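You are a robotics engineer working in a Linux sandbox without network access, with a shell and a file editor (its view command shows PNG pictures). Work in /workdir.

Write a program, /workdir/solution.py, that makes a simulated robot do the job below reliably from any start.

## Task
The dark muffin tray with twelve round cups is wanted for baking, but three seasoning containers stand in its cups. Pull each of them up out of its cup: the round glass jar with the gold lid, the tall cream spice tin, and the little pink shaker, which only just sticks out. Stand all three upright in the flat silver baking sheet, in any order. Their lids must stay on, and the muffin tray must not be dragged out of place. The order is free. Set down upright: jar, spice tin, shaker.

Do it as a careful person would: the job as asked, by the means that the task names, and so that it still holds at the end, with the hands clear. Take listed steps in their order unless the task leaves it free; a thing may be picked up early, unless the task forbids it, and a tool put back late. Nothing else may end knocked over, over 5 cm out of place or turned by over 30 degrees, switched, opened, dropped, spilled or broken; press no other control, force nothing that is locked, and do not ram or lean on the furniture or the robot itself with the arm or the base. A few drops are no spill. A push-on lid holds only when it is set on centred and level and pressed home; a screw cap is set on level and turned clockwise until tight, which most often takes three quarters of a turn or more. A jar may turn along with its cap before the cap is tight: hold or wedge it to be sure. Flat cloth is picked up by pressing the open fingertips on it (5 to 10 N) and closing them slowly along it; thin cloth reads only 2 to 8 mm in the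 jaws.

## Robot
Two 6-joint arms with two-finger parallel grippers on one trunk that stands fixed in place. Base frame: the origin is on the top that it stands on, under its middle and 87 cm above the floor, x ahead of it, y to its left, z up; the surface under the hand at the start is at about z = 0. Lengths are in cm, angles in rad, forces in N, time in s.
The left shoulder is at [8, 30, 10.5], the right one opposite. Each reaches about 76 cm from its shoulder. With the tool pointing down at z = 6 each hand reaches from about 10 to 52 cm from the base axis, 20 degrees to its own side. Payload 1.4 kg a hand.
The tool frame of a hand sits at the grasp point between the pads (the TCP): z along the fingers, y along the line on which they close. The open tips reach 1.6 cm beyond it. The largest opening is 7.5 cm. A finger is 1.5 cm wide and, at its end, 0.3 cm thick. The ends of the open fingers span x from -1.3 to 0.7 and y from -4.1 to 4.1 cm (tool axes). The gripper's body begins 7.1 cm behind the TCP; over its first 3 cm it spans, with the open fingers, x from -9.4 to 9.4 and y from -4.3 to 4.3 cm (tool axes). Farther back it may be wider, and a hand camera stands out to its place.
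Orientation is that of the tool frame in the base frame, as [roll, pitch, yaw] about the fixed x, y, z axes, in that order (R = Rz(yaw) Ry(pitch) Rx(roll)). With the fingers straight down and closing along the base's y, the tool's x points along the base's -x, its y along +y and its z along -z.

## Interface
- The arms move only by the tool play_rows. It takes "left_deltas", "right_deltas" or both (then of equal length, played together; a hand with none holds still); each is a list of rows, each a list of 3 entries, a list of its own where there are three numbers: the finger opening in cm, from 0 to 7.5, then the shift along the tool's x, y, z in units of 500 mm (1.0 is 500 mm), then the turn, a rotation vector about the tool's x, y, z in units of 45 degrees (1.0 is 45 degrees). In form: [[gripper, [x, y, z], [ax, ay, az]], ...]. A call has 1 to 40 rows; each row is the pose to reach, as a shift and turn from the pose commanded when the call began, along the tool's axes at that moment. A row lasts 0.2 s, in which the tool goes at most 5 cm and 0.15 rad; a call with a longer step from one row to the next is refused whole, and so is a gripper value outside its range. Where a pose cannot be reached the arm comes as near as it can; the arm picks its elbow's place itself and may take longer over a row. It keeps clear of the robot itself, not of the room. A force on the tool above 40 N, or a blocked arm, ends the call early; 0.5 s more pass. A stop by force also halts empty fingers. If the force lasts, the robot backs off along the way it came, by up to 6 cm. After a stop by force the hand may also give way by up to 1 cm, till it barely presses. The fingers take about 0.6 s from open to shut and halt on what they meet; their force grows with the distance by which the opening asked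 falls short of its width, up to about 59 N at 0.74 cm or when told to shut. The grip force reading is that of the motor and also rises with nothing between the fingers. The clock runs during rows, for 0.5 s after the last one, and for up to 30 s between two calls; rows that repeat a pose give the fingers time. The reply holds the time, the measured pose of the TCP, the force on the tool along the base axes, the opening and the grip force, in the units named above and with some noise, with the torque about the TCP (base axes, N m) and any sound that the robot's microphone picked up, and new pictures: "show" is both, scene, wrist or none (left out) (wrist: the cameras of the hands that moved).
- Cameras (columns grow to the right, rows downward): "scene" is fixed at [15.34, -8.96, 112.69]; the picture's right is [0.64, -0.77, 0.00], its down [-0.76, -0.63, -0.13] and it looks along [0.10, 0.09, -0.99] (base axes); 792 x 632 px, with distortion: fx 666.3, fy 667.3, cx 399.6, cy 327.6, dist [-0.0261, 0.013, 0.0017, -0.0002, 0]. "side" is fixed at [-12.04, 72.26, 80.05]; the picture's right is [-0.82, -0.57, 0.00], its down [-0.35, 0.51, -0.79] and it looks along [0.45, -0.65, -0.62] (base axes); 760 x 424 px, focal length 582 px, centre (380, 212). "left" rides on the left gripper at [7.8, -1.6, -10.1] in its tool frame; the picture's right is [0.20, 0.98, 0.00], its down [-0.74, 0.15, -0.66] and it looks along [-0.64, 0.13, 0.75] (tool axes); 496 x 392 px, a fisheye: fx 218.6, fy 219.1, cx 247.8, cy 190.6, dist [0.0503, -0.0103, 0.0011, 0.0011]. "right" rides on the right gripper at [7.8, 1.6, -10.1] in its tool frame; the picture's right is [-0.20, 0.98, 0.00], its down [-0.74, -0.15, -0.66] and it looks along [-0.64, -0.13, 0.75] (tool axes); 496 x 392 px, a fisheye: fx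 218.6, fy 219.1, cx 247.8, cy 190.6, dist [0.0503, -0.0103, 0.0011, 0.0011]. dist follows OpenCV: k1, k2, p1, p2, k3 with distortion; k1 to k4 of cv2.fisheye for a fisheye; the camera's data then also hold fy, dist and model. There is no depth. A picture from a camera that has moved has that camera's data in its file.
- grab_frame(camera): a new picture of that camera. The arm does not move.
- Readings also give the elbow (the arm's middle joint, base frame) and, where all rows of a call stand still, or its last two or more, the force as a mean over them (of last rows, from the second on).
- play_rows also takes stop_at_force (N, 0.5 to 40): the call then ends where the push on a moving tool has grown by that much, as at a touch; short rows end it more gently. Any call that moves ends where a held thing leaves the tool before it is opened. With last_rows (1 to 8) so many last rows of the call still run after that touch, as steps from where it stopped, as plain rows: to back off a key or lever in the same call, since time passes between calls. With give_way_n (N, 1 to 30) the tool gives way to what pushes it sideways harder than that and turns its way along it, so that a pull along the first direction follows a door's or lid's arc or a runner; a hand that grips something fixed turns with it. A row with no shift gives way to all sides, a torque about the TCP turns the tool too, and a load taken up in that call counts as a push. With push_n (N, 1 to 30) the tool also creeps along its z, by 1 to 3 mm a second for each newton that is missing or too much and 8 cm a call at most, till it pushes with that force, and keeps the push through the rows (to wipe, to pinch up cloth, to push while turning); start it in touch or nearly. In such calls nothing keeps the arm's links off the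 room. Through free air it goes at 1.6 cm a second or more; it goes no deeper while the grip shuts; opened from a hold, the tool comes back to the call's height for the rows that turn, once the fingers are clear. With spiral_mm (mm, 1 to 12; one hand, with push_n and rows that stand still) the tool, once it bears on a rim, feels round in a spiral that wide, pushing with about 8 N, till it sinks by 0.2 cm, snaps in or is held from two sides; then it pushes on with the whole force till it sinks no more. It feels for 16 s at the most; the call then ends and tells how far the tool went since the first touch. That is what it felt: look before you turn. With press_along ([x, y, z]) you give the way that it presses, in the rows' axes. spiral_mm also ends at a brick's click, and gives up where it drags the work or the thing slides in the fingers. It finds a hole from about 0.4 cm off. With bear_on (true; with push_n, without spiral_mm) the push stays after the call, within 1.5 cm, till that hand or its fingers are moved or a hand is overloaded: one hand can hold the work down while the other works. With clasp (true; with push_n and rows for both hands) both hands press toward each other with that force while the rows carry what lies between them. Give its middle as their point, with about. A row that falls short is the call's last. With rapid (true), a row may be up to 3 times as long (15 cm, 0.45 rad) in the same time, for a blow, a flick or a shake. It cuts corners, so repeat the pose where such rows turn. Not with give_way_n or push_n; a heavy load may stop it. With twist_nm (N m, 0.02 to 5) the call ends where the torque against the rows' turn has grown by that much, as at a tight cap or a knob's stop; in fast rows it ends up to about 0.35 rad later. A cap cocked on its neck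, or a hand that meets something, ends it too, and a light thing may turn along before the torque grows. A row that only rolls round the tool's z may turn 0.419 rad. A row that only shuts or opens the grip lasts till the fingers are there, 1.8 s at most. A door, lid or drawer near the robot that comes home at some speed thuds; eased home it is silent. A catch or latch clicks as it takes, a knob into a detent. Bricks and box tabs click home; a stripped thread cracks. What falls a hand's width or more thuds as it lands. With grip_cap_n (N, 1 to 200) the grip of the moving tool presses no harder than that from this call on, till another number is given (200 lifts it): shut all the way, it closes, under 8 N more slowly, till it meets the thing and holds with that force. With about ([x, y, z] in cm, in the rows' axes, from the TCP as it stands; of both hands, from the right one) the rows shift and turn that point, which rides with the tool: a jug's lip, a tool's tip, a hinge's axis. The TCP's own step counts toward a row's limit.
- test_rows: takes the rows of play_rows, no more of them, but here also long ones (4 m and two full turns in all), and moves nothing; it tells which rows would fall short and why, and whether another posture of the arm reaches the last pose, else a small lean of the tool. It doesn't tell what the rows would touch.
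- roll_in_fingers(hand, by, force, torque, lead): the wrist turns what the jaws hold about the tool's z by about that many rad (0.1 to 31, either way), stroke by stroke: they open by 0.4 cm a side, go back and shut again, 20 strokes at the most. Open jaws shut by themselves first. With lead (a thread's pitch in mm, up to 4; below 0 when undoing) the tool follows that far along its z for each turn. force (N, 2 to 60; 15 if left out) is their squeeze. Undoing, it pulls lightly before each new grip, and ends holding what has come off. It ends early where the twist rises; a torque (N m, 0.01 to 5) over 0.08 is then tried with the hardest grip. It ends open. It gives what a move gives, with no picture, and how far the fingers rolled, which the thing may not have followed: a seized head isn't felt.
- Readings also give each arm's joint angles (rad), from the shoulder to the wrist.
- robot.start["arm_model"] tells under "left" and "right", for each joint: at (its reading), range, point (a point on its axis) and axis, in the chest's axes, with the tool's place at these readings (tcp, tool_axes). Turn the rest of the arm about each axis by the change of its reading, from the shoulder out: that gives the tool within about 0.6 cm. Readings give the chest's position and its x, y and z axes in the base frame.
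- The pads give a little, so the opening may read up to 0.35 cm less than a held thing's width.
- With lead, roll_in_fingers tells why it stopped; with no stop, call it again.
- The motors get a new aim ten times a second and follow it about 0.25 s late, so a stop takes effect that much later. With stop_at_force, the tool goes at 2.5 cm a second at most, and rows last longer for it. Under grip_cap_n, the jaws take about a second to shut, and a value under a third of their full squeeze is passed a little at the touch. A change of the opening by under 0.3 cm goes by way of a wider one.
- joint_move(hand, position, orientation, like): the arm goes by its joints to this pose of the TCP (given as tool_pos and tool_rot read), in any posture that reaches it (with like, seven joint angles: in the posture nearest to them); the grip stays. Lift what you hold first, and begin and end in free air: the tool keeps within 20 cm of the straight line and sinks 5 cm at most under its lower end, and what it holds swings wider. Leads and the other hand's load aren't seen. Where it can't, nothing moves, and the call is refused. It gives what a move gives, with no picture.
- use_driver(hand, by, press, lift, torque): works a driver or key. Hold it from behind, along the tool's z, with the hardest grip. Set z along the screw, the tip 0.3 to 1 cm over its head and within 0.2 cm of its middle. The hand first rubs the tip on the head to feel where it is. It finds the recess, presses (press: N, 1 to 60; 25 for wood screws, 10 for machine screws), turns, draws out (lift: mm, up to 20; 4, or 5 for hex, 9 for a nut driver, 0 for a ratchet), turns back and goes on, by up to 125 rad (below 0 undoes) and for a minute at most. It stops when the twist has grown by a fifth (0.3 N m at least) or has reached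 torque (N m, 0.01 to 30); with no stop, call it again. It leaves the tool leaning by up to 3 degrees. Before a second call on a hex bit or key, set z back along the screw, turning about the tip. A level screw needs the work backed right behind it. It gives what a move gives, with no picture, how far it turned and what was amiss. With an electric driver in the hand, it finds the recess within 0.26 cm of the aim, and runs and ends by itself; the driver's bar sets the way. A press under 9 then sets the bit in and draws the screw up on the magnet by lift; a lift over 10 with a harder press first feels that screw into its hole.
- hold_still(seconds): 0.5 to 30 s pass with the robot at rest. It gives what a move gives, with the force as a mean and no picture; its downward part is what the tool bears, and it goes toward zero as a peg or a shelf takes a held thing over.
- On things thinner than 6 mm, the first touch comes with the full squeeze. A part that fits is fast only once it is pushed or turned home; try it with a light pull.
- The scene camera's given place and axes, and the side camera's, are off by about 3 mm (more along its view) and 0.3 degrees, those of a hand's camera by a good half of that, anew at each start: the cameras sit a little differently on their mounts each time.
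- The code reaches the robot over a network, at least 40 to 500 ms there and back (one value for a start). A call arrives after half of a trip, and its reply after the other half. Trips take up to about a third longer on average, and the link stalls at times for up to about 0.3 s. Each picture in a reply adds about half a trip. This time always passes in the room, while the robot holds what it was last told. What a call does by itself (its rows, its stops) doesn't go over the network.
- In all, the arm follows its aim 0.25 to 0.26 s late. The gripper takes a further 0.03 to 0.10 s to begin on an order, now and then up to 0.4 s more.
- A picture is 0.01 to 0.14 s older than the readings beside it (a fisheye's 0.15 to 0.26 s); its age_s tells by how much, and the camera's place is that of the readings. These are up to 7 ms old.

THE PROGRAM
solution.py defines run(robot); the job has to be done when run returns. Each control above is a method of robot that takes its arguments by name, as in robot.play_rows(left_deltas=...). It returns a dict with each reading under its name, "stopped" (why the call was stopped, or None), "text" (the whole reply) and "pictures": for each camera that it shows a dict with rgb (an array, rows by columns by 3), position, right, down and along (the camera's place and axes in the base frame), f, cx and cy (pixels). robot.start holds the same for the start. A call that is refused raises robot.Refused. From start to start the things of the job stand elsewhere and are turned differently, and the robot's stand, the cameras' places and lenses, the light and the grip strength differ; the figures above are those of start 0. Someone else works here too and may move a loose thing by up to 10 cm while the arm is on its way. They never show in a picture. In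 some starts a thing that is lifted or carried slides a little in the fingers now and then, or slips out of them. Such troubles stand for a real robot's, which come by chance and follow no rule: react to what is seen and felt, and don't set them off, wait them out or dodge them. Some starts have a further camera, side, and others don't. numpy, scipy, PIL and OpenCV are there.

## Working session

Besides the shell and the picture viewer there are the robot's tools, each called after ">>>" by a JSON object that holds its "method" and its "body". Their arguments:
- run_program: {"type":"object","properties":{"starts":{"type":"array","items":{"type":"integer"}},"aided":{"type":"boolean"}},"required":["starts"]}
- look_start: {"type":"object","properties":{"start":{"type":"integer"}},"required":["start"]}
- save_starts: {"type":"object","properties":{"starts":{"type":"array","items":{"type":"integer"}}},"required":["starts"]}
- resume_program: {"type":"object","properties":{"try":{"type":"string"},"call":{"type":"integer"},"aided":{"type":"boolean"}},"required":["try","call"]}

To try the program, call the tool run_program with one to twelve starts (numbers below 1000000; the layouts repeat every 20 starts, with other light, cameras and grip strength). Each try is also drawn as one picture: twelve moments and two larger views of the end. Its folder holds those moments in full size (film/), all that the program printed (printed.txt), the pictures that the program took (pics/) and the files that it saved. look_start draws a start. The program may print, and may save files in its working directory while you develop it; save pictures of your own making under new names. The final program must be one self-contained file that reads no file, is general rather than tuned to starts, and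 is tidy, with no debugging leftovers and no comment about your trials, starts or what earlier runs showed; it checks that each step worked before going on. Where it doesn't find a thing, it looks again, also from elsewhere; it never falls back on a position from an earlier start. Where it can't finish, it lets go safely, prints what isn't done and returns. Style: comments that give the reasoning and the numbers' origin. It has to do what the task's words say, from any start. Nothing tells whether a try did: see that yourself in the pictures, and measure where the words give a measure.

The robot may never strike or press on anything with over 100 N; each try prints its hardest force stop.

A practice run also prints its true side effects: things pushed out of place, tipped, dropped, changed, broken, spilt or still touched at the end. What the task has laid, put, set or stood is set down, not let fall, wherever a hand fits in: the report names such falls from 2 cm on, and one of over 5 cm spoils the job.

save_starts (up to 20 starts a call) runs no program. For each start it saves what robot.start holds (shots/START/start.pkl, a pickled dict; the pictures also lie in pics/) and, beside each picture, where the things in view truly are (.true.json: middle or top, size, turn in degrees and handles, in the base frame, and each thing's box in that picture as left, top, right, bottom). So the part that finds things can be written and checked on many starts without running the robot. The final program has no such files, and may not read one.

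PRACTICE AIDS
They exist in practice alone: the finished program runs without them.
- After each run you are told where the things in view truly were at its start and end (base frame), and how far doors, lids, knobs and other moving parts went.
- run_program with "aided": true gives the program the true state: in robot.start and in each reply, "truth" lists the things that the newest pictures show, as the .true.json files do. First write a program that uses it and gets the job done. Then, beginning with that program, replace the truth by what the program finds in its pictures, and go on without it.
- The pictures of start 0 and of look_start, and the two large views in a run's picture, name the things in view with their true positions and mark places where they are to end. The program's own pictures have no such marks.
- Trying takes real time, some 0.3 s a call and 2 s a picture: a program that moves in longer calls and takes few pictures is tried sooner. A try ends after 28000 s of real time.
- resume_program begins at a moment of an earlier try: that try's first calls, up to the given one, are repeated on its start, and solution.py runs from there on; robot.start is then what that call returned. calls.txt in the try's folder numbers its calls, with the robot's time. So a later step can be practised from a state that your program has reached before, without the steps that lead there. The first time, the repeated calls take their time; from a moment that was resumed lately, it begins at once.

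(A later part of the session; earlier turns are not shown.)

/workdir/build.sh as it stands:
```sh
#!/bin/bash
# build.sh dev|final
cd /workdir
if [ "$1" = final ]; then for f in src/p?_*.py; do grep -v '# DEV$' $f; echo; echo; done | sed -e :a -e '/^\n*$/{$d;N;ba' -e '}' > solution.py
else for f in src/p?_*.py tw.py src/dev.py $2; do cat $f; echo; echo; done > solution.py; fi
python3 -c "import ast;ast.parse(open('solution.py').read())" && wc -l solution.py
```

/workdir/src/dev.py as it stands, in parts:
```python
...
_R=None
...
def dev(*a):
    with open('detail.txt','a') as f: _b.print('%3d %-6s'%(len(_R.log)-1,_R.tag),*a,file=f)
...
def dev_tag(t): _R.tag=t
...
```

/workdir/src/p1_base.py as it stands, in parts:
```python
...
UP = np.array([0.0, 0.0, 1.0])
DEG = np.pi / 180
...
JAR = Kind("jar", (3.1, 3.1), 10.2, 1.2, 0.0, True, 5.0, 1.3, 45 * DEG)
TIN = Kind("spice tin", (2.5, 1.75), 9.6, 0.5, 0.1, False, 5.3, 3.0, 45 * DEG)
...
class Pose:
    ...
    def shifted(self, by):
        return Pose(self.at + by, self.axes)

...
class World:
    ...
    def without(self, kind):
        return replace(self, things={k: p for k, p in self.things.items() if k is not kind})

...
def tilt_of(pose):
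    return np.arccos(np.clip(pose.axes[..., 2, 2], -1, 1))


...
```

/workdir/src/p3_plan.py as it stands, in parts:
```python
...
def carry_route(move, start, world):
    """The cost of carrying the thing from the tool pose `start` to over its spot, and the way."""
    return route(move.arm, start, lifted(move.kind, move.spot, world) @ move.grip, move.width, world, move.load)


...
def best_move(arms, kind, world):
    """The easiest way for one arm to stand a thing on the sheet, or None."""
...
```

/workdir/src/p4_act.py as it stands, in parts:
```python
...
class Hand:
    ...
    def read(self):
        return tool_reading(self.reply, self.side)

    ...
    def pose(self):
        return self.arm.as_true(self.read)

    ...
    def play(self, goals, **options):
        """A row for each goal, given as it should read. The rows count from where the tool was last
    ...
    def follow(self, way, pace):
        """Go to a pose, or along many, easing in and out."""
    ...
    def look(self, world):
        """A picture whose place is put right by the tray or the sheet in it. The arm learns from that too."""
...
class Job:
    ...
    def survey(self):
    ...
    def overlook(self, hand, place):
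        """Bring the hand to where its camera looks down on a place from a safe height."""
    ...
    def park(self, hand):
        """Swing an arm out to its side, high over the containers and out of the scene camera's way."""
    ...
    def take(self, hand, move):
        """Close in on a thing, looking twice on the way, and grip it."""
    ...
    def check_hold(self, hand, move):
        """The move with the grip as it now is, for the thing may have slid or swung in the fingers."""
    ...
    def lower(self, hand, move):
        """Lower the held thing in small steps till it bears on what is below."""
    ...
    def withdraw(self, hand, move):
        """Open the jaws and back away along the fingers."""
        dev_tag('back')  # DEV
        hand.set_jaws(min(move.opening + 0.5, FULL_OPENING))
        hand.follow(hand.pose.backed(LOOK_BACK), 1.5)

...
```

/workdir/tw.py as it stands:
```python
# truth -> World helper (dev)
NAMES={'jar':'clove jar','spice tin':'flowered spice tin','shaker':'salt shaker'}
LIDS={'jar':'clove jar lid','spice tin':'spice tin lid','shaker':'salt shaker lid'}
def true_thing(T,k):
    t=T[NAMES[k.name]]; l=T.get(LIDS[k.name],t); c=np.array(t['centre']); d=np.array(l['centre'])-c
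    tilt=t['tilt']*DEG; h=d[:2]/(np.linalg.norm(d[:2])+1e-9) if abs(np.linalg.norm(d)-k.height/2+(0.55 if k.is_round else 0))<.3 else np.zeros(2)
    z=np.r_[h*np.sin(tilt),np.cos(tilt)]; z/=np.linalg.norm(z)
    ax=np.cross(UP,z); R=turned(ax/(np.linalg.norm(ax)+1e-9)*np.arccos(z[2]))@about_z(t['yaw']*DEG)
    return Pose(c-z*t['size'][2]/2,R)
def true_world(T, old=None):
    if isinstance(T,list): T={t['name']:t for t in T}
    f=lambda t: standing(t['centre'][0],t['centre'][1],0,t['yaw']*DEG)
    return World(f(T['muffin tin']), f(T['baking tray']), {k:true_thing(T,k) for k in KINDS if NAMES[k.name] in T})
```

>>> {"method": "run_program", "body": {"starts": [4,14], "aided": true}}

```text
start 4: the program ran to its end; ended at 607 s after 198 calls; force stops 0; side effects: salt pot/cap was pushed out of place; flower tin/cap came off; salt pot/cap came off; clove jar was dropped, not set down; picture: runs/005_start4/film.png
truly, at the start (base frame, cm): clove jar middle [25.7, -11.0, 7.9], turned 180.0 degrees; baking sheet top [35.9, 23.4, 0.4], turned -5.0 degrees; flowered spice tin middle [42.2, -19.0, 7.5], turned -180.0 degrees; salt shaker middle [33.9, -3.0, 2.5], turned 180.0 degrees; spice tin lid middle [42.2, -19.0, 12.4], turned -180.0 degrees; baking tray middle [35.9, 23.4, 0.9], turned -5.0 degrees; muffin tin middle [33.9, -15.0, 1.6], turned -90.0 degrees; clove jar lid middle [25.9, -11.0, 12.4], turned 180.0 degrees; salt shaker lid middle [33.9, -3.0, 4.9], turned 180.0 degrees
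truly, at the end (base frame, cm): clove jar middle [28.6, 20.9, 5.3], turned -133.0 degrees; baking sheet top [35.9, 23.4, 0.4], turned -5.0 degrees; flowered spice tin middle [40.4, 18.1, 5.0], turned -95.0 degrees; salt shaker middle [33.9, -3.0, 2.5], turned -165.0 degrees; clove jar lid middle [28.6, 20.9, 9.8], turned -133.0 degrees
Trying again: the shaker does not touch down.
Trying again: the shaker does not touch down.
Trying again: the shaker does not touch down.
Trying again: the jaws closed to 3.4 cm on the shaker.
Trying again: the jaws closed to 3.4 cm on the shaker.
Trying again: the jaws closed to 3.4 cm on the shaker.
Trying again: there is no way to stand the jar on the sheet.
Trying again: there is no way to stand the jar on the sheet.
Trying again: there is no way to stand the jar on the sheet.
Trying again: the shaker is not where it was.
Trying again: the shaker is not where it was.
Trying again: the jaws closed to 3.3 cm on the shaker.
Trying again: the shaker is not where it was.
Not done: the shaker does not stand on the baking sheet.

start 14: the program ran to its end; ended at 225 s after 83 calls; force stops 0; side effects: none; picture: runs/005_start14/film.png
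truly, at the start (base frame, cm): clove jar middle [25.5, -11.0, 7.9], turned 180.0 degrees; baking sheet top [38.5, 30.2, 0.4], turned -36.0 degrees; flowered spice tin middle [42.0, -19.0, 7.5], turned -180.0 degrees; salt shaker middle [33.7, -3.0, 2.5], turned 180.0 degrees; spice tin lid middle [42.0, -19.0, 12.4], turned -180.0 degrees; baking tray middle [38.5, 30.2, 0.9], turned -36.0 degrees; muffin tin middle [33.7, -15.0, 1.6], turned -90.0 degrees; clove jar lid middle [25.7, -11.0, 12.4], turned 180.0 degrees; salt shaker lid middle [33.7, -3.0, 4.9], turned 180.0 degrees
truly, at the end (base frame, cm): clove jar middle [30.5, 32.2, 5.3], turned -82.0 degrees; baking sheet top [38.5, 30.2, 0.4], turned -36.0 degrees; flowered spice tin middle [45.8, 17.3, 5.0], turned -129.0 degrees; salt shaker middle [38.0, 24.8, 2.5], turned -98.0 degrees; clove jar lid middle [30.5, 32.2, 9.8], turned -82.0 degrees
```

```bash
cd /workdir; cut -c1-190 runs/005_start4/detail.txt | head -75; cat runs/005_start4/printed.txt | tail -3
```

```text
  1 park   l t7 [11.  57.6 24.1] err [0.11 0.05 0.09] 0.4 F [0.5, 1.8, 2.1] op 7.5 g 0.1  
  2 park   r t14 [ 10.9 -57.7  24.1] err [ 0.01 -0.09  0.11] 0.4 F [1.0, -1.2, 1.2] op 7.5 g 0.1  
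  3 survey tray [ 34.4 -15.2] sheet [36.4 23.2] 175
  3 survey    jar  [ 26.2 -11.2   3. ] tilt 1 TRUE d[ 0.1  0.1 -0.1] ang 2 (tilt 2)
  3 survey    spice tin  [ 42.7 -19.2   3. ] tilt 0 TRUE d[0. 0. 0.] ang 0 (tilt 0)
  3 survey    shaker  [34.4 -3.2  0.4] tilt 0 TRUE d[0. 0. 0.] ang 0 (tilt 0)
  4 over   l t31 [26.2 -2.1 22. ] err [-0.01  0.06  0.05] 0.5 F [-2.6, 2.9, -3.7] op 7.5 g 0.1  
  5 over   look 347 0.88 [-0.38 -0.83  0.27] [ 2.6  0.8 -2.3]
  6 over   l t40 [11.2 57.3 24.1] err [ 0.28 -0.27  0.09] 0.1 F [-0.3, -1.0, 0.3] op 7.5 g 0.1  
  6 over   == shaker left lean 29 w 3.4
  7 pre    l t52 [36.2  6.3 13.2] err [0.25 0.58 0.11] 0.7 F [0.1, -0.1, -0.7] op 4.51 g 0.1  
  8 pre    l t53 [34.3  2.2 12.5] err [-0.18 -0.03 -0.04] 0.2 F [-3.1, 1.2, -1.5] op 4.51 g 0.0  
 10 pre    look 283 0.82 [0.26 0.26 0.04] [-0.3  0.2 -0.3]
 10 pre    thing 0.69 51 TRUE d[ 0.  -0.   0.1] ang 0 (tilt 0)
 11 mid    l t59 [34.3 -0.2  8.8] err [-0.2  -0.16  0.09] 0.5 F [-3.3, 2.2, -1.1] op 4.51 g 0.2  
 12 mid    look 260 0.87 [-0.04  0.16  0.  ] [-0.2  0.  -0.1]
 12 mid    thing 0.67 56 TRUE d[0.  0.  0.1] ang 1 (tilt 0)
 13 in     l t62 [34.5 -2.3  4.8] err [ 0.03 -0.07 -0.01] 0.7 F [0.8, 0.6, 2.9] op 4.51 g 0.0  
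 14 in     l t64 [34.4 -2.8  4. ] err [0.03 0.01 0.05] 0.4 F [2.9, -1.4, 1.7] op 4.51 g 0.1  
 15 grip   l t67 [34.5 -2.8  4. ] err [ 0.1  -0.04 -0.06] 0.5 F [3.5, -1.4, 2.2] op 3.34 g 24.6  
 16 lift   l t70 [34.6 -2.8  9.5] err [ 0.07  0.02 -0.34] 0.2 F [-0.1, -0.2, -1.6] op 3.32 g 23.6  
 17 lift   held [0.1 0.9 5.7] tilt 2 TRUE d[ 0.2 -0.1  0.1] ang 2 (tilt 0)
 18 lift   l t73 [34.6 -2.8 12.4] err [ 0.02 -0.    0.32] 0.4 F [-3.3, 2.5, -2.3] op 3.3 g 23.2  
 19 lift   held [0.1 1.1 5.5] tilt 3 TRUE d[ 0.2 -0.4  6.5] ang 3 (tilt 0)
 20 carry  l t80 [34.7 18.5 10.2] err [-0.27 -0.17 -0.04] 0.7 F [-2.5, 0.5, -2.2] op 3.3 g 22.8  
 21 carry  held [0.1 1.2 5.4] tilt 1 TRUE d[ 1.5 21.3  4.4] ang 1 (tilt 0)
 23 down   l t87 [35.  19.   7.3] err [0.06 0.24 0.11] 0.8 F [0.5, -1.1, 2.0] op 3.3 g 22.4  
 24 down   l t88 [34.9 19.   7. ] err [-0.05 -0.01  0.07] 0.2 F [0.2, -0.4, 2.0] op 3.3 g 23.3  
 25 down   l t90 [35.  19.   6.6] err [ 0.08 -0.03 -0.02] 0.2 F [-0.2, -0.1, 0.9] op 3.3 g 22.8  
 26 down   l t92 [35.  19.   6.2] err [-0.05 -0.02  0.04] 0.1 F [0.1, 0.0, 2.0] op 3.3 g 22.4  
 27 down   l t93 [35.  19.   5.8] err [-0.02  0.02  0.  ] 0.1 F [-0.5, -1.1, 2.2] op 3.3 g 22.8  
 28 down   l t95 [34.9 19.   5.4] err [-0.05 -0.02  0.04] 0.2 F [-0.5, -0.6, 2.0] op 3.3 g 22.8  
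 29 down   l t96 [34.9 19.   5.1] err [0.01 0.06 0.03] 0.2 F [-0.2, -0.1, 2.8] op 3.3 g 23.0  
 30 down   l t98 [35.  19.   4.6] err [ 0.08 -0.03 -0.08] 0.1 F [-0.8, -0.2, 0.7] op 3.3 g 22.3  
 31 down   l t100 [35.  19.   4.2] err [0. 0. 0.] 0.1 F [0.7, 0.1, 1.5] op 3.3 g 22.9  
 32 down   l t101 [35.  19.   3.7] err [-0.06 -0.02 -0.07] 0.1 F [0.1, 0.0, 2.1] op 3.3 g 22.6  
 33 down   l t103 [35.  19.   3.4] err [0.03 0.06 0.1 ] 0.1 F [-0.6, -1.5, 1.0] op 3.3 g 22.3  
 34 down   l t105 [35. 19.  3.] err [-0.04 -0.05  0.01] 0.2 F [0.2, -0.1, 2.0] op 3.3 g 23.0  
 35 down   l t106 [35.  18.9  2.5] err [ 0.04 -0.08 -0.1 ] 0.1 F [-0.7, -1.0, 1.6] op 3.3 g 22.6  
 36 down   l t108 [35.  18.9  2.2] err [0.   0.03 0.09] 0.2 F [0.9, -0.6, 0.5] op 3.3 g 23.3  
 37 down   l t110 [35.  18.9  1.9] err [-0.01 -0.04  0.08] 0.1 F [-0.7, 0.1, 3.2] op 3.3 g 23.0  
 37 down   !! Trying again: the shaker does not touch down.
 38 lift   l t113 [35.2 18.9  8.1] err [ 0.2  -0.   -0.31] 0.3 F [-0.8, -0.3, -2.4] op 3.3 g 22.4  
 39 lift   held [0.1 1.4 5.6] tilt 2 TRUE d[ 2.4 21.6  2.1] ang 2 (tilt 0)
 40 lift   l t116 [35.2 18.8 10.6] err [-0.03 -0.05  0.11] 0.1 F [-0.6, 0.8, -2.5] op 3.3 g 22.8  
 41 lift   held [0.1 1.3 5.6] tilt 1 TRUE d[ 2.2 21.6  4.6] ang 1 (tilt 0)
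 42 carry  l t118 [34.8 18.9 10.5] err [0.02 0.13 0.09] 0.3 F [-2.3, -0.2, -2.2] op 3.3 g 23.1  
 43 carry  held [0.2 1.3 5.6] tilt 0 TRUE d[ 1.7 21.6  4.5] ang 0 (tilt 0)
 45 down   l t124 [34.7 18.8  7.3] err [-0.12 -0.02 -0.08] 0.9 F [-0.3, 0.0, 1.8] op 3.3 g 22.6  
 46 down   l t126 [34.7 18.9  7. ] err [-0.04  0.06  0.1 ] 0.2 F [-0.2, 0.3, 1.6] op 3.3 g 22.5  
 47 down   l t128 [34.7 18.8  6.6] err [ 0.05 -0.12 -0.01] 0.2 F [-0.2, 0.4, 1.1] op 3.3 g 22.8  
 48 down   l t129 [34.7 18.9  6.1] err [-0.01  0.1  -0.04] 0.2 F [-1.1, 0.4, 1.5] op 3.3 g 23.0  
 49 down   l t131 [34.7 18.8  5.7] err [-0.05 -0.06  0.01] 0.2 F [0.1, -0.2, 1.3] op 3.3 g 22.3  
 50 down   l t133 [34.6 18.9  5.3] err [-0.04  0.07 -0.02] 0.1 F [0.3, -0.9, 1.4] op 3.3 g 22.4  
 51 down   l t134 [34.7 18.8  4.9] err [ 0.03 -0.06  0.  ] 0.1 F [0.1, 0.6, 0.8] op 3.3 g 23.0  
 52 down   l t136 [34.7 18.8  4.5] err [0.02 0.01 0.03] 0.1 F [-0.3, 0.8, 1.3] op 3.3 g 22.4  
 53 down   l t138 [34.7 18.8  4.1] err [ 0.01  0.   -0.01] 0.1 F [-0.6, -0.4, 1.4] op 3.3 g 22.7  
 54 down   l t139 [34.7 18.8  3.8] err [0.   0.03 0.08] 0.1 F [-0.2, -0.3, 1.5] op 3.3 g 22.3  
 55 down   l t141 [34.8 18.8  3.4] err [ 0.07 -0.01 -0.02] 0.0 F [-1.0, 0.1, 1.0] op 3.3 g 22.4  
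 56 down   l t142 [34.8 18.7  2.9] err [-0.06 -0.09 -0.03] 0.1 F [0.2, 0.2, 1.5] op 3.3 g 22.5  
 57 down   l t144 [34.8 18.8  2.6] err [0.07 0.07 0.04] 0.3 F [-0.6, -0.4, 0.6] op 3.3 g 22.5  
 58 down   l t146 [34.8 18.8  2.2] err [-0.06 -0.04  0.02] 0.2 F [0.2, 0.5, 1.2] op 3.3 g 21.8  
 59 down   l t147 [34.9 18.7  1.8] err [ 0.08 -0.01  0.05] 0.1 F [-2.6, 0.4, 6.0] op 3.3 g 23.1  
 59 down   !! Trying again: the shaker does not touch down.
 60 lift   l t150 [34.9 18.8  8.1] err [ 0.05  0.02 -0.22] 0.1 F [1.2, -0.5, -2.3] op 3.3 g 22.8  
 61 lift   held [0.1 1.2 5.5] tilt 2 TRUE d[ 1.6 21.6  2.2] ang 2 (tilt 0)
 62 lift   l t154 [34.9 18.7 10.3] err [ 0.02 -0.03 -0.03] 0.2 F [-0.5, -0.3, -1.8] op 3.3 g 22.2  
 63 lift   held [0.1 1.1 5.4] tilt 1 TRUE d[ 1.6 21.5  4.5] ang 1 (tilt 0)
 64 carry  l t156 [34.8 18.7 10.3] err [-0.19 -0.03  0.04] 0.5 F [2.5, 0.5, 1.1] op 3.3 g 22.8  
 65 carry  held [0.2 1.2 5.5] tilt 0 TRUE d[ 1.6 21.4  4.4] ang 0 (tilt 0)
 67 down   l t162 [34.9 18.8  7.3] err [-0.06  0.01  0.01] 0.2 F [3.3, -1.9, 1.5] op 3.3 g 23.0  
 68 down   l t163 [34.9 18.8  6.9] err [0.01 0.03 0.04] 0.1 F [0.7, -0.2, 1.4] op 3.3 g 22.6  
 69 down   l t165 [35.  18.9  6.6] err [0.07 0.01 0.07] 0.2 F [0.7, -1.0, 1.4] op 3.3 g 23.0  
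 70 down   l t167 [34.9 18.9  6.1] err [-0.04  0.03 -0.08] 0.0 F [0.7, 0.1, 1.1] op 3.3 g 22.4  
 71 down   l t168 [35.  18.8  5.8] err [ 0.06 -0.03  0.09] 0.2 F [0.0, -0.8, 1.7] op 3.3 g 22.2  
Trying again: the jaws closed to 3.3 cm on the shaker.
Trying again: the shaker is not where it was.
Not done: the shaker does not stand on the baking sheet.
```

View /workdir/runs/005_start4/film.png

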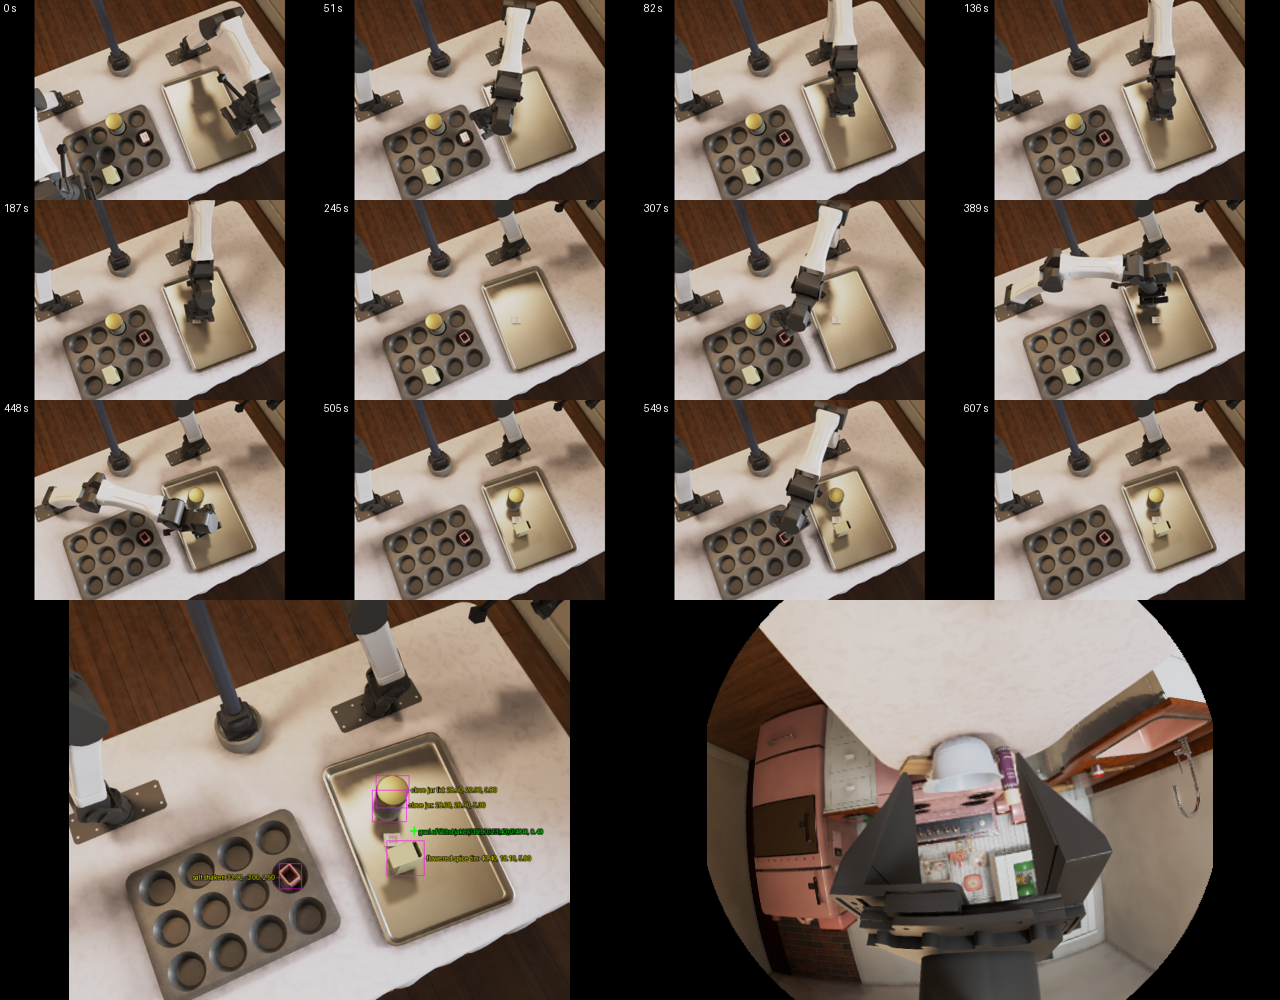

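```bash
cd /workdir; grep -n "==\|!!" runs/005_start4/detail.txt | cut -c1-120 | sed -n 5,30p; awk '/== jar/{f=1} f' runs/005_start4/detail.txt | grep -v "look\|survey\|park\|over\| pre \| mid " | cut -c1-150 | head -62
```

```text
94: 85 survey == shaker left lean 30 w 2.8
105: 94 grip   !! Trying again: the jaws closed to 3.4 cm on the shaker.
114: 99 survey == shaker left lean 28 w 2.8
125:108 grip   !! Trying again: the jaws closed to 3.4 cm on the shaker.
133:112 survey == shaker left lean 27 w 2.8
143:120 grip   !! Trying again: the jaws closed to 3.4 cm on the shaker.
154:127 over   == jar right lean 18 w 6.2
168:140 carry  !! Trying again: there is no way to stand the jar on the sheet.
171:142 carry  !! Trying again: there is no way to stand the jar on the sheet.
173:143 carry  !! Trying again: there is no way to stand the jar on the sheet.
181:147 survey == spice tin right lean 44 w 3.5
210:172 survey == shaker left lean 25 w 3.4
214:175 pre    !! Trying again: the shaker is not where it was.
220:177 survey == shaker left lean 25 w 3.4
224:180 pre    !! Trying again: the shaker is not where it was.
230:182 survey == shaker left lean 24 w 2.8
240:190 grip   !! Trying again: the jaws closed to 3.3 cm on the shaker.
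248:194 survey == shaker left lean 24 w 2.8
252:197 pre    !! Trying again: the shaker is not where it was.
254:198 park   !! Not done: the shaker does not stand on the baking sheet.
133 in     r t373 [ 24.6 -11.4   9.3] err [0.12 0.1  0.01] 0.3 F [-1.6, -0.4, 1.5] op 7.5 g 0.0  
134 in     r t375 [ 24.6 -11.3   8.4] err [-0.09  0.05  0.07] 0.5 F [-0.9, -1.2, 1.5] op 7.5 g 0.0  
135 grip   r t378 [ 24.6 -11.5   8.3] err [ 0.03 -0.24 -0.12] 0.7 F [-2.2, -1.5, 0.7] op 6.2 g 23.8  
136 lift   r t381 [ 24.7 -11.4  12.1] err [ 0.05  0.13 -0.06] 0.3 F [1.5, 1.1, -2.8] op 6.18 g 22.6  
137 lift   held [-1.4 -0.1  4.4] tilt 11 TRUE d[-0.2  0.2  0.7] ang 8 (tilt 3)
138 carry  r t388 [27.2 18.2  9.5] err [-0.01 -0.08  0.38] 0.5 F [-3.3, -8.1, -4.6] op 6.18 g 22.5  
139 carry  held [-1.7 -0.1  4.9] tilt 13 TRUE d[-0.3  0.4  0.7] ang 5 (tilt 7)
140 carry  !! Trying again: there is no way to stand the jar on the sheet.
141 lift   r t393 [27.2 18.1 10.3] err [ 0.01 -0.03 -0.06] 0.1 F [-1.6, -5.2, -3.2] op 6.18 g 22.5  
142 lift   held [-1.7 -0.1  5. ] tilt 13 TRUE d[-0.2  0.4  0.7] ang 5 (tilt 7)
142 carry  !! Trying again: there is no way to stand the jar on the sheet.
143 lift   held [-1.7 -0.1  5. ] tilt 13 TRUE d[-0.2  0.4  0.7] ang 5 (tilt 7)
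143 carry  !! Trying again: there is no way to stand the jar on the sheet.
144 back   r t398 [27.2 18.3 10.2] err [ 0.02  0.13 -0.13] 0.1 F [3.3, 4.4, 0.8] op 7.5 g 0.0  
145 back   r t401 [25.5 14.2 19.4] err [-0.04 -0.01  0.19] 0.6 F [0.9, 2.4, 1.2] op 7.5 g 0.0  
153 in     r t430 [ 41.7 -19.1   9.8] err [0.11 0.06 0.04] 0.1 F [-2.3, -0.9, -1.1] op 6.49 g 0.0  
154 in     r t432 [ 42.3 -19.2   9.1] err [ 0.02 -0.02  0.06] 0.2 F [-0.7, 0.1, 0.6] op 6.49 g 0.1  
155 grip   r t435 [ 42.4 -19.1   9.2] err [0.1  0.12 0.01] 0.2 F [-0.5, -0.5, 0.5] op 3.48 g 22.3  
156 lift   r t438 [ 42.3 -19.   12.1] err [-0.08  0.09 -0.19] 0.4 F [0.6, -0.5, -2.2] op 3.48 g 21.7  
157 lift   held [-0.4 -0.   5.9] tilt 0 TRUE d[0.1 0.2 0.2] ang 0 (tilt 0)
158 carry  r t446 [40.5 17.7 11.1] err [ 0.26 -0.3   0.37] 0.7 F [2.7, 4.0, 1.9] op 3.5 g 22.6  
159 carry  held [-1.7 -0.2  9.7] tilt 2 TRUE d[-0.4  1.  -0.2] ang 2 (tilt 0)
161 down   r t452 [40.3 16.9 11.5] err [-0.08  0.14  0.02] 0.3 F [-3.3, -3.1, -0.2] op 3.5 g 23.0  
162 down   r t453 [40.2 16.7 10.7] err [-0.12 -0.15 -0.4 ] 0.8 F [2.3, 3.0, -0.1] op 3.5 g 22.5  
163 down   r t455 [40.2 16.8 10.3] err [0.05 0.08 0.06] 0.1 F [2.1, 2.9, 0.1] op 3.5 g 23.2  
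164 down   r t457 [40.3 16.9 10.1] err [0.09 0.05 0.13] 0.2 F [4.3, 4.2, 2.0] op 3.5 g 23.2  
165 down   r t458 [40.3 17.  10. ] err [0.01 0.11 0.27] 0.4 F [1.7, 2.6, 2.7] op 3.5 g 23.5  
166 down   r t460 [40.4 17.2  9.8] err [0.06 0.17 0.25] 0.8 F [0.7, 1.6, 2.8] op 3.5 g 23.2  
167 down   held [-2.4 -0.2  9.4] tilt 7 TRUE d[-0.5  0.9 -0.3] ang 7 (tilt 0)
168 back   r t464 [40.4 17.1  9.6] err [-0.05 -0.1  -0.17] 0.4 F [-1.0, -1.1, 0.6] op 7.0 g 0.0  
169 back   r t467 [40.  10.4 16.6] err [ 0.09 -0.02 -0.42] 0.6 F [0.0, 0.8, -1.8] op 7.0 g 0.0  
188 in     l t558 [34.2 -2.   4.9] err [ 0.02  0.18 -0.11] 0.8 F [-2.0, 3.2, -0.7] op 3.98 g 0.0  
189 in     l t560 [34.3 -2.7  4.1] err [ 0.07 -0.1   0.04] 0.5 F [0.8, -0.3, 0.5] op 3.98 g 0.1  
190 grip   l t563 [34.4 -2.7  4.1] err [ 0.03 -0.05 -0.01] 0.3 F [-0.5, 1.3, 0.4] op 3.34 g 25.4  
190 grip   !! Trying again: the jaws closed to 3.3 cm on the shaker.
191 back   l t565 [34.4 -2.6  4. ] err [ 0.04  0.09 -0.07] 0.2 F [1.0, -0.7, 0.2] op 4.44 g 0.1  
192 back   l t569 [33.4  1.  13.1] err [ 0.05  0.01 -0.14] 0.7 F [0.2, -1.2, -2.1] op 4.44 g 0.0  
```

```bash
cd /workdir
cat > src/x2.py <<'EOF'
def work(self):
    global GRIP
    for hand in self.hands.values(): self.park(hand)
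    self.survey(); arms=[h.arm for h in self.hands.values()]
    for kind,grip in XS:
        GRIP=grip; self.survey()
        m=best_move(arms,kind,self.world); hand=self.hands[m.arm.side]
        if not hand.has_looked: self.overlook(hand,self.world.tray.at); hand.look(self.world); m=best_move([hand.arm],kind,self.world)
        self.take(hand,m); dev_tag('X')
        def note():
            hand.robot.grab_frame(camera=hand.side); T=_R.truth; t=true_thing(T,kind)
            dev('XX',kind.name,grip,'t%.1f'%hand.reply['clock'],'hold %.2f'%(hand.pose.at[2]-t.at[2]),'foot %.1f'%t.at[2],'tilt %d'%(tilt_of(t)/DEG),'lid %.2f'%np.linalg.norm(np.array(T[NAMES[kind.name]]['centre'])-T[LIDS[kind.name]]['centre']),'op',hand.opening,'g',hand.reply[hand.side+'_gripper_force'],hand.reply['stopped'])
        note()
        try:
            for i in range(3):
                hand.play(hand.read[None].shifted(UP*1.2)); note()
            way=carry_route(m,hand.pose,self.world.without(kind))[1]
            for i in range(5,41,5):
                hand.follow(way[i-4:i+1],3.0); note()
            m=self.check_hold(hand,m); self.lower(hand,m); note()
        except Trouble: note()
        self.world.things[kind]=m.spot
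        self.withdraw(hand,m); self.park(hand)
Job.work=work
XS=[(JAR,59),(TIN,59),(JAR,25),(TIN,10)]
EOF
./build.sh dev src/x2.py
```

```text
1484 solution.py
```

>>> {"method": "run_program", "body": {"starts": [4,5], "aided": true}}

```text
start 4: the program ran to its end; ended at 356 s after 183 calls; force stops 0; side effects: none; picture: runs/006_start4/film.png
truly, at the start (base frame, cm): clove jar middle [25.7, -11.0, 7.9], turned 180.0 degrees; baking sheet top [35.9, 23.4, 0.4], turned -5.0 degrees; flowered spice tin middle [42.2, -19.0, 7.5], turned -180.0 degrees; salt shaker middle [33.9, -3.0, 2.5], turned 180.0 degrees; spice tin lid middle [42.2, -19.0, 12.4], turned -180.0 degrees; baking tray middle [35.9, 23.4, 0.9], turned -5.0 degrees; muffin tin middle [33.9, -15.0, 1.6], turned -90.0 degrees; clove jar lid middle [25.9, -11.0, 12.4], turned 180.0 degrees; salt shaker lid middle [33.9, -3.0, 4.9], turned 180.0 degrees
truly, at the end (base frame, cm): clove jar middle [29.4, 19.4, 5.3], turned -125.0 degrees; baking sheet top [35.9, 23.4, 0.4], turned -5.0 degrees; flowered spice tin middle [41.8, 17.8, 5.0], turned -97.0 degrees; salt shaker middle [33.9, -3.0, 2.5], turned -180.0 degrees
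Not done: the shaker does not stand on the baking sheet.

start 5: the program ran to its end; ended at 265 s after 176 calls; force stops 0; side effects: none; picture: runs/006_start5/film.png
truly, at the start (base frame, cm): clove jar middle [21.8, -24.4, 7.9], turned 180.0 degrees; baking sheet top [43.4, 13.7, 0.4], turned -13.0 degrees; flowered spice tin middle [38.3, -32.4, 7.5], turned -180.0 degrees; salt shaker middle [30.0, -16.4, 2.5], turned 180.0 degrees; spice tin lid middle [38.3, -32.4, 12.4], turned -180.0 degrees; salt shaker lid middle [30.0, -16.4, 4.9], turned 180.0 degrees; muffin tin middle [30.0, -28.4, 1.6], turned -90.0 degrees; clove jar lid middle [22.0, -24.4, 12.4], turned 180.0 degrees; baking tray middle [43.4, 13.7, 0.9], turned -13.0 degrees
truly, at the end (base frame, cm): clove jar middle [46.5, 11.6, 5.3], turned 175.0 degrees; baking sheet top [43.4, 13.7, 0.4], turned -13.0 degrees; flowered spice tin middle [32.5, 12.1, 5.0], turned -122.0 degrees; salt shaker middle [30.0, -16.4, 2.5], turned -180.0 degrees; muffin tin middle [30.0, -28.4, 1.6], turned -90.0 degrees
Not done: the shaker does not stand on the baking sheet.
```

```bash
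cd /workdir; for s in 4 5; do grep "XX" runs/006_start$s/detail.txt | cut -c15-130 | sed 's/None//;s/spice //'; echo; done
```

```text
jar 59 t51.4 hold 4.79 foot 3.1 tilt 1 lid 4.50 op 6.09 g 51.9 
jar 59 t53.4 hold 4.84 foot 3.8 tilt 2 lid 4.50 op 6.09 g 52.2 
jar 59 t55.3 hold 4.94 foot 4.9 tilt 2 lid 4.60 op 6.09 g 51.9 
jar 59 t57.3 hold 4.90 foot 6.1 tilt 2 lid 4.51 op 6.09 g 51.7 
jar 59 t60.1 hold 4.81 foot 6.7 tilt 2 lid 4.61 op 6.09 g 51.6 
jar 59 t62.9 hold 4.54 foot 7.0 tilt 1 lid 4.50 op 6.09 g 52.7 
jar 59 t65.7 hold 4.49 foot 6.5 tilt 1 lid 4.60 op 6.09 g 51.6 
jar 59 t68.2 hold 4.36 foot 6.1 tilt 0 lid 4.50 op 6.09 g 52.4 
jar 59 t70.9 hold 4.38 foot 5.8 tilt 0 lid 4.60 op 6.09 g 51.9 
jar 59 t73.4 hold 4.33 foot 5.8 tilt 0 lid 4.60 op 6.09 g 51.9 
jar 59 t76.0 hold 4.32 foot 5.3 tilt 0 lid 4.60 op 6.09 g 51.8 
jar 59 t78.3 hold 4.24 foot 5.7 tilt 0 lid 4.50 op 6.09 g 52.1 
jar 59 t94.0 hold 4.18 foot 0.5 tilt 0 lid 4.50 op 6.09 g 51.7 
tin 59 t135.7 hold 5.77 foot 3.2 tilt 1 lid 4.81 op 3.41 g 51.7 
tin 59 t137.7 hold 5.77 foot 4.1 tilt 1 lid 4.80 op 3.41 g 52.4 
tin 59 t139.6 hold 5.76 foot 5.4 tilt 1 lid 4.81 op 3.41 g 52.0 
tin 59 t141.6 hold 5.75 foot 6.6 tilt 1 lid 4.80 op 3.41 g 52.3 
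tin 59 t143.9 hold 5.80 foot 6.9 tilt 1 lid 4.80 op 3.41 g 52.0 
tin 59 t146.8 hold 5.82 foot 6.6 tilt 1 lid 4.90 op 3.41 g 51.7 
tin 59 t149.6 hold 5.84 foot 6.7 tilt 1 lid 4.90 op 3.41 g 51.8 
tin 59 t152.5 hold 5.85 foot 6.8 tilt 2 lid 4.90 op 3.41 g 52.1 
tin 59 t155.3 hold 5.93 foot 6.5 tilt 2 lid 4.90 op 3.41 g 51.6 
tin 59 t158.2 hold 5.99 foot 5.3 tilt 2 lid 4.90 op 3.41 g 52.0 
tin 59 t161.1 hold 6.00 foot 5.0 tilt 3 lid 4.81 op 3.41 g 52.0 
tin 59 t163.5 hold 6.07 foot 4.7 tilt 3 lid 4.91 op 3.41 g 51.3 
tin 59 t172.6 hold 6.37 foot 0.7 tilt 5 lid 4.84 op 3.41 g 51.9 
jar 25 t219.9 hold 5.16 foot 0.5 tilt 0 lid 4.50 op 6.16 g 26.1 
jar 25 t221.9 hold 5.41 foot 0.8 tilt 0 lid 4.60 op 6.16 g 26.2 
jar 25 t223.9 hold 5.26 foot 2.1 tilt 0 lid 4.50 op 6.16 g 25.7 
jar 25 t225.9 hold 5.41 foot 3.2 tilt 0 lid 4.60 op 6.16 g 26.1 
jar 25 t228.2 hold 5.35 foot 4.5 tilt 0 lid 4.50 op 6.16 g 25.9 
jar 25 t230.3 hold 5.38 foot 4.6 tilt 0 lid 4.60 op 6.16 g 26.0 
jar 25 t232.5 hold 5.32 foot 4.7 tilt 0 lid 4.60 op 6.16 g 26.3 
jar 25 t234.7 hold 5.26 foot 4.6 tilt 0 lid 4.50 op 6.16 g 26.0 
jar 25 t236.9 hold 5.31 foot 4.5 tilt 0 lid 4.60 op 6.16 g 26.5 
jar 25 t239.1 hold 5.27 foot 4.6 tilt 0 lid 4.50 op 6.16 g 25.9 
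jar 25 t241.4 hold 5.34 foot 4.5 tilt 0 lid 4.50 op 6.16 g 26.5 
jar 25 t243.6 hold 5.30 foot 4.5 tilt 0 lid 4.50 op 6.16 g 25.6 
jar 25 t256.1 hold 5.21 foot 0.5 tilt 0 lid 4.50 op 6.16 g 25.9 
tin 10 t301.4 hold 5.91 foot 0.5 tilt 0 lid 4.80 op 3.48 g 12.6 
tin 10 t303.5 hold 6.01 foot 1.0 tilt 0 lid 4.90 op 3.48 g 13.3 
tin 10 t306.0 hold 7.06 foot 1.4 tilt 4 lid 4.82 op 3.52 g 10.1 
tin 10 t308.1 hold 6.91 foot 2.9 tilt 4 lid 4.82 op 3.52 g 9.5 
tin 10 t310.3 hold 7.02 foot 3.6 tilt 4 lid 4.83 op 3.52 g 10.3 
tin 10 t312.5 hold 7.03 foot 3.9 tilt 4 lid 4.82 op 3.52 g 9.5 
tin 10 t314.9 hold 6.98 foot 4.0 tilt 3 lid 4.81 op 3.52 g 10.0 
tin 10 t317.0 hold 7.04 foot 3.5 tilt 3 lid 4.81 op 3.52 g 9.6 
tin 10 t319.2 hold 7.02 foot 4.0 tilt 3 lid 4.81 op 3.52 g 9.5 
tin 10 t321.5 hold 7.02 foot 3.6 tilt 2 lid 4.80 op 3.52 g 10.0 
tin 10 t323.6 hold 7.07 foot 3.6 tilt 2 lid 4.91 op 3.52 g 9.2 
tin 10 t325.8 hold 7.07 foot 3.7 tilt 2 lid 4.91 op 3.52 g 9.6 
tin 10 t337.9 hold 6.90 foot 0.5 tilt 0 lid 4.80 op 3.52 g 9.8 

jar 59 t42.3 hold 4.97 foot 3.1 tilt 1 lid 4.50 op 6.08 g 50.0 
jar 59 t43.6 hold 5.07 foot 3.7 tilt 1 lid 4.51 op 6.08 g 50.2 
jar 59 t44.7 hold 5.09 foot 4.9 tilt 1 lid 4.51 op 6.08 g 49.6 
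jar 59 t45.9 hold 5.11 foot 6.1 tilt 1 lid 4.50 op 6.08 g 50.0 
jar 59 t47.9 hold 5.02 foot 6.2 tilt 2 lid 4.61 op 6.08 g 50.6 
jar 59 t50.2 hold 4.66 foot 6.3 tilt 1 lid 4.50 op 6.08 g 50.0 
jar 59 t52.4 hold 4.59 foot 6.0 tilt 1 lid 4.50 op 6.01 g 46.4 
jar 59 t54.1 hold 4.58 foot 6.0 tilt 1 lid 4.50 op 6.01 g 46.4 
jar 59 t55.6 hold 4.65 foot 5.4 tilt 1 lid 4.60 op 6.01 g 46.2 
jar 59 t57.5 hold 4.59 foot 5.6 tilt 0 lid 4.50 op 6.01 g 46.9 
jar 59 t59.4 hold 4.49 foot 5.6 tilt 0 lid 4.60 op 6.01 g 46.5 
jar 59 t61.2 hold 4.49 foot 5.6 tilt 0 lid 4.60 op 6.01 g 46.8 
jar 59 t71.8 hold 4.67 foot 0.5 tilt 0 lid 4.60 op 6.01 g 46.5 
tin 59 t105.5 hold 6.07 foot 3.0 tilt 0 lid 4.90 op 3.42 g 49.8 
tin 59 t106.6 hold 6.07 foot 4.0 tilt 0 lid 4.80 op 3.42 g 49.6 
tin 59 t107.8 hold 6.06 foot 5.4 tilt 0 lid 4.80 op 3.42 g 50.1 
tin 59 t108.9 hold 6.06 foot 6.5 tilt 0 lid 4.80 op 3.42 g 50.0 
tin 59 t110.5 hold 6.09 foot 7.4 tilt 0 lid 4.80 op 3.42 g 49.6 
tin 59 t112.2 hold 6.08 foot 8.3 tilt 0 lid 4.80 op 3.42 g 50.2 
tin 59 t114.0 hold 6.15 foot 8.7 tilt 0 lid 4.80 op 3.42 g 49.6 
tin 59 t115.8 hold 6.24 foot 8.4 tilt 0 lid 4.90 op 3.42 g 50.0 
tin 59 t117.5 hold 6.35 foot 8.5 tilt 0 lid 4.90 op 3.42 g 50.2 
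tin 59 t119.5 hold 6.41 foot 7.7 tilt 1 lid 4.80 op 3.42 g 49.5 
tin 59 t121.7 hold 6.60 foot 6.1 tilt 0 lid 4.80 op 3.42 g 49.7 
tin 59 t123.5 hold 6.75 foot 4.1 tilt 1 lid 4.80 op 3.42 g 49.9 
tin 59 t131.4 hold 6.61 foot 0.5 tilt 0 lid 4.80 op 3.42 g 50.0 
jar 25 t169.9 hold 5.00 foot 0.5 tilt 0 lid 4.50 op 6.05 g 24.9 
jar 25 t171.1 hold 5.78 foot 0.5 tilt 0 lid 4.50 op 6.08 g 0.2 
jar 25 t172.2 hold 5.87 foot 1.6 tilt 0 lid 4.60 op 6.05 g 24.9 
jar 25 t173.4 hold 5.85 foot 2.8 tilt 0 lid 4.50 op 6.05 g 24.9 
jar 25 t174.9 hold 5.85 foot 3.8 tilt 0 lid 4.50 op 6.05 g 24.2 
jar 25 t176.7 hold 5.98 foot 3.9 tilt 0 lid 4.60 op 6.05 g 25.4 
jar 25 t178.4 hold 5.92 foot 4.1 tilt 0 lid 4.60 op 6.05 g 24.8 
jar 25 t180.2 hold 5.83 foot 3.8 tilt 0 lid 4.60 op 6.05 g 25.0 
jar 25 t181.9 hold 5.89 foot 4.2 tilt 0 lid 4.50 op 6.05 g 24.5 
jar 25 t183.8 hold 5.92 foot 3.9 tilt 0 lid 4.60 op 6.05 g 24.8 
jar 25 t185.5 hold 6.02 foot 3.9 tilt 1 lid 4.60 op 6.05 g 24.8 
jar 25 t187.0 hold 5.99 foot 3.9 tilt 1 lid 4.60 op 6.05 g 23.8 
jar 25 t192.5 hold 6.23 foot 0.6 tilt 3 lid 4.61 op 6.05 g 24.0 
tin 10 t228.8 hold 6.23 foot 0.5 tilt 1 lid 4.80 op 3.46 g 10.9 
tin 10 t229.9 hold 6.37 foot 1.2 tilt 1 lid 4.80 op 3.46 g 10.0 
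tin 10 t231.1 hold 6.29 foot 2.5 tilt 1 lid 4.80 op 3.46 g 10.1 
tin 10 t232.2 hold 6.35 foot 3.7 tilt 1 lid 4.80 op 3.46 g 10.0 
tin 10 t233.7 hold 6.32 foot 4.9 tilt 1 lid 4.81 op 3.46 g 10.0 
tin 10 t235.0 hold 6.27 foot 4.6 tilt 1 lid 4.70 op 3.46 g 10.3 
tin 10 t236.4 hold 6.20 foot 4.9 tilt 1 lid 4.80 op 3.46 g 10.2 
tin 10 t237.7 hold 6.88 foot 4.1 tilt 0 lid 4.80 op 3.49 g 10.5 
tin 10 t239.2 hold 7.02 foot 3.8 tilt 0 lid 4.80 op 3.49 g 10.9 
tin 10 t240.5 hold 6.88 foot 4.1 tilt 0 lid 4.80 op 3.49 g 10.9 
tin 10 t241.9 hold 6.92 foot 3.9 tilt 0 lid 4.80 op 3.49 g 10.3 
tin 10 t243.2 hold 6.90 foot 3.9 tilt 0 lid 4.80 op 3.49 g 10.4 
tin 10 t251.5 hold 6.86 foot 0.6 tilt 2 lid 4.71 op 3.49 g 10.5 
```

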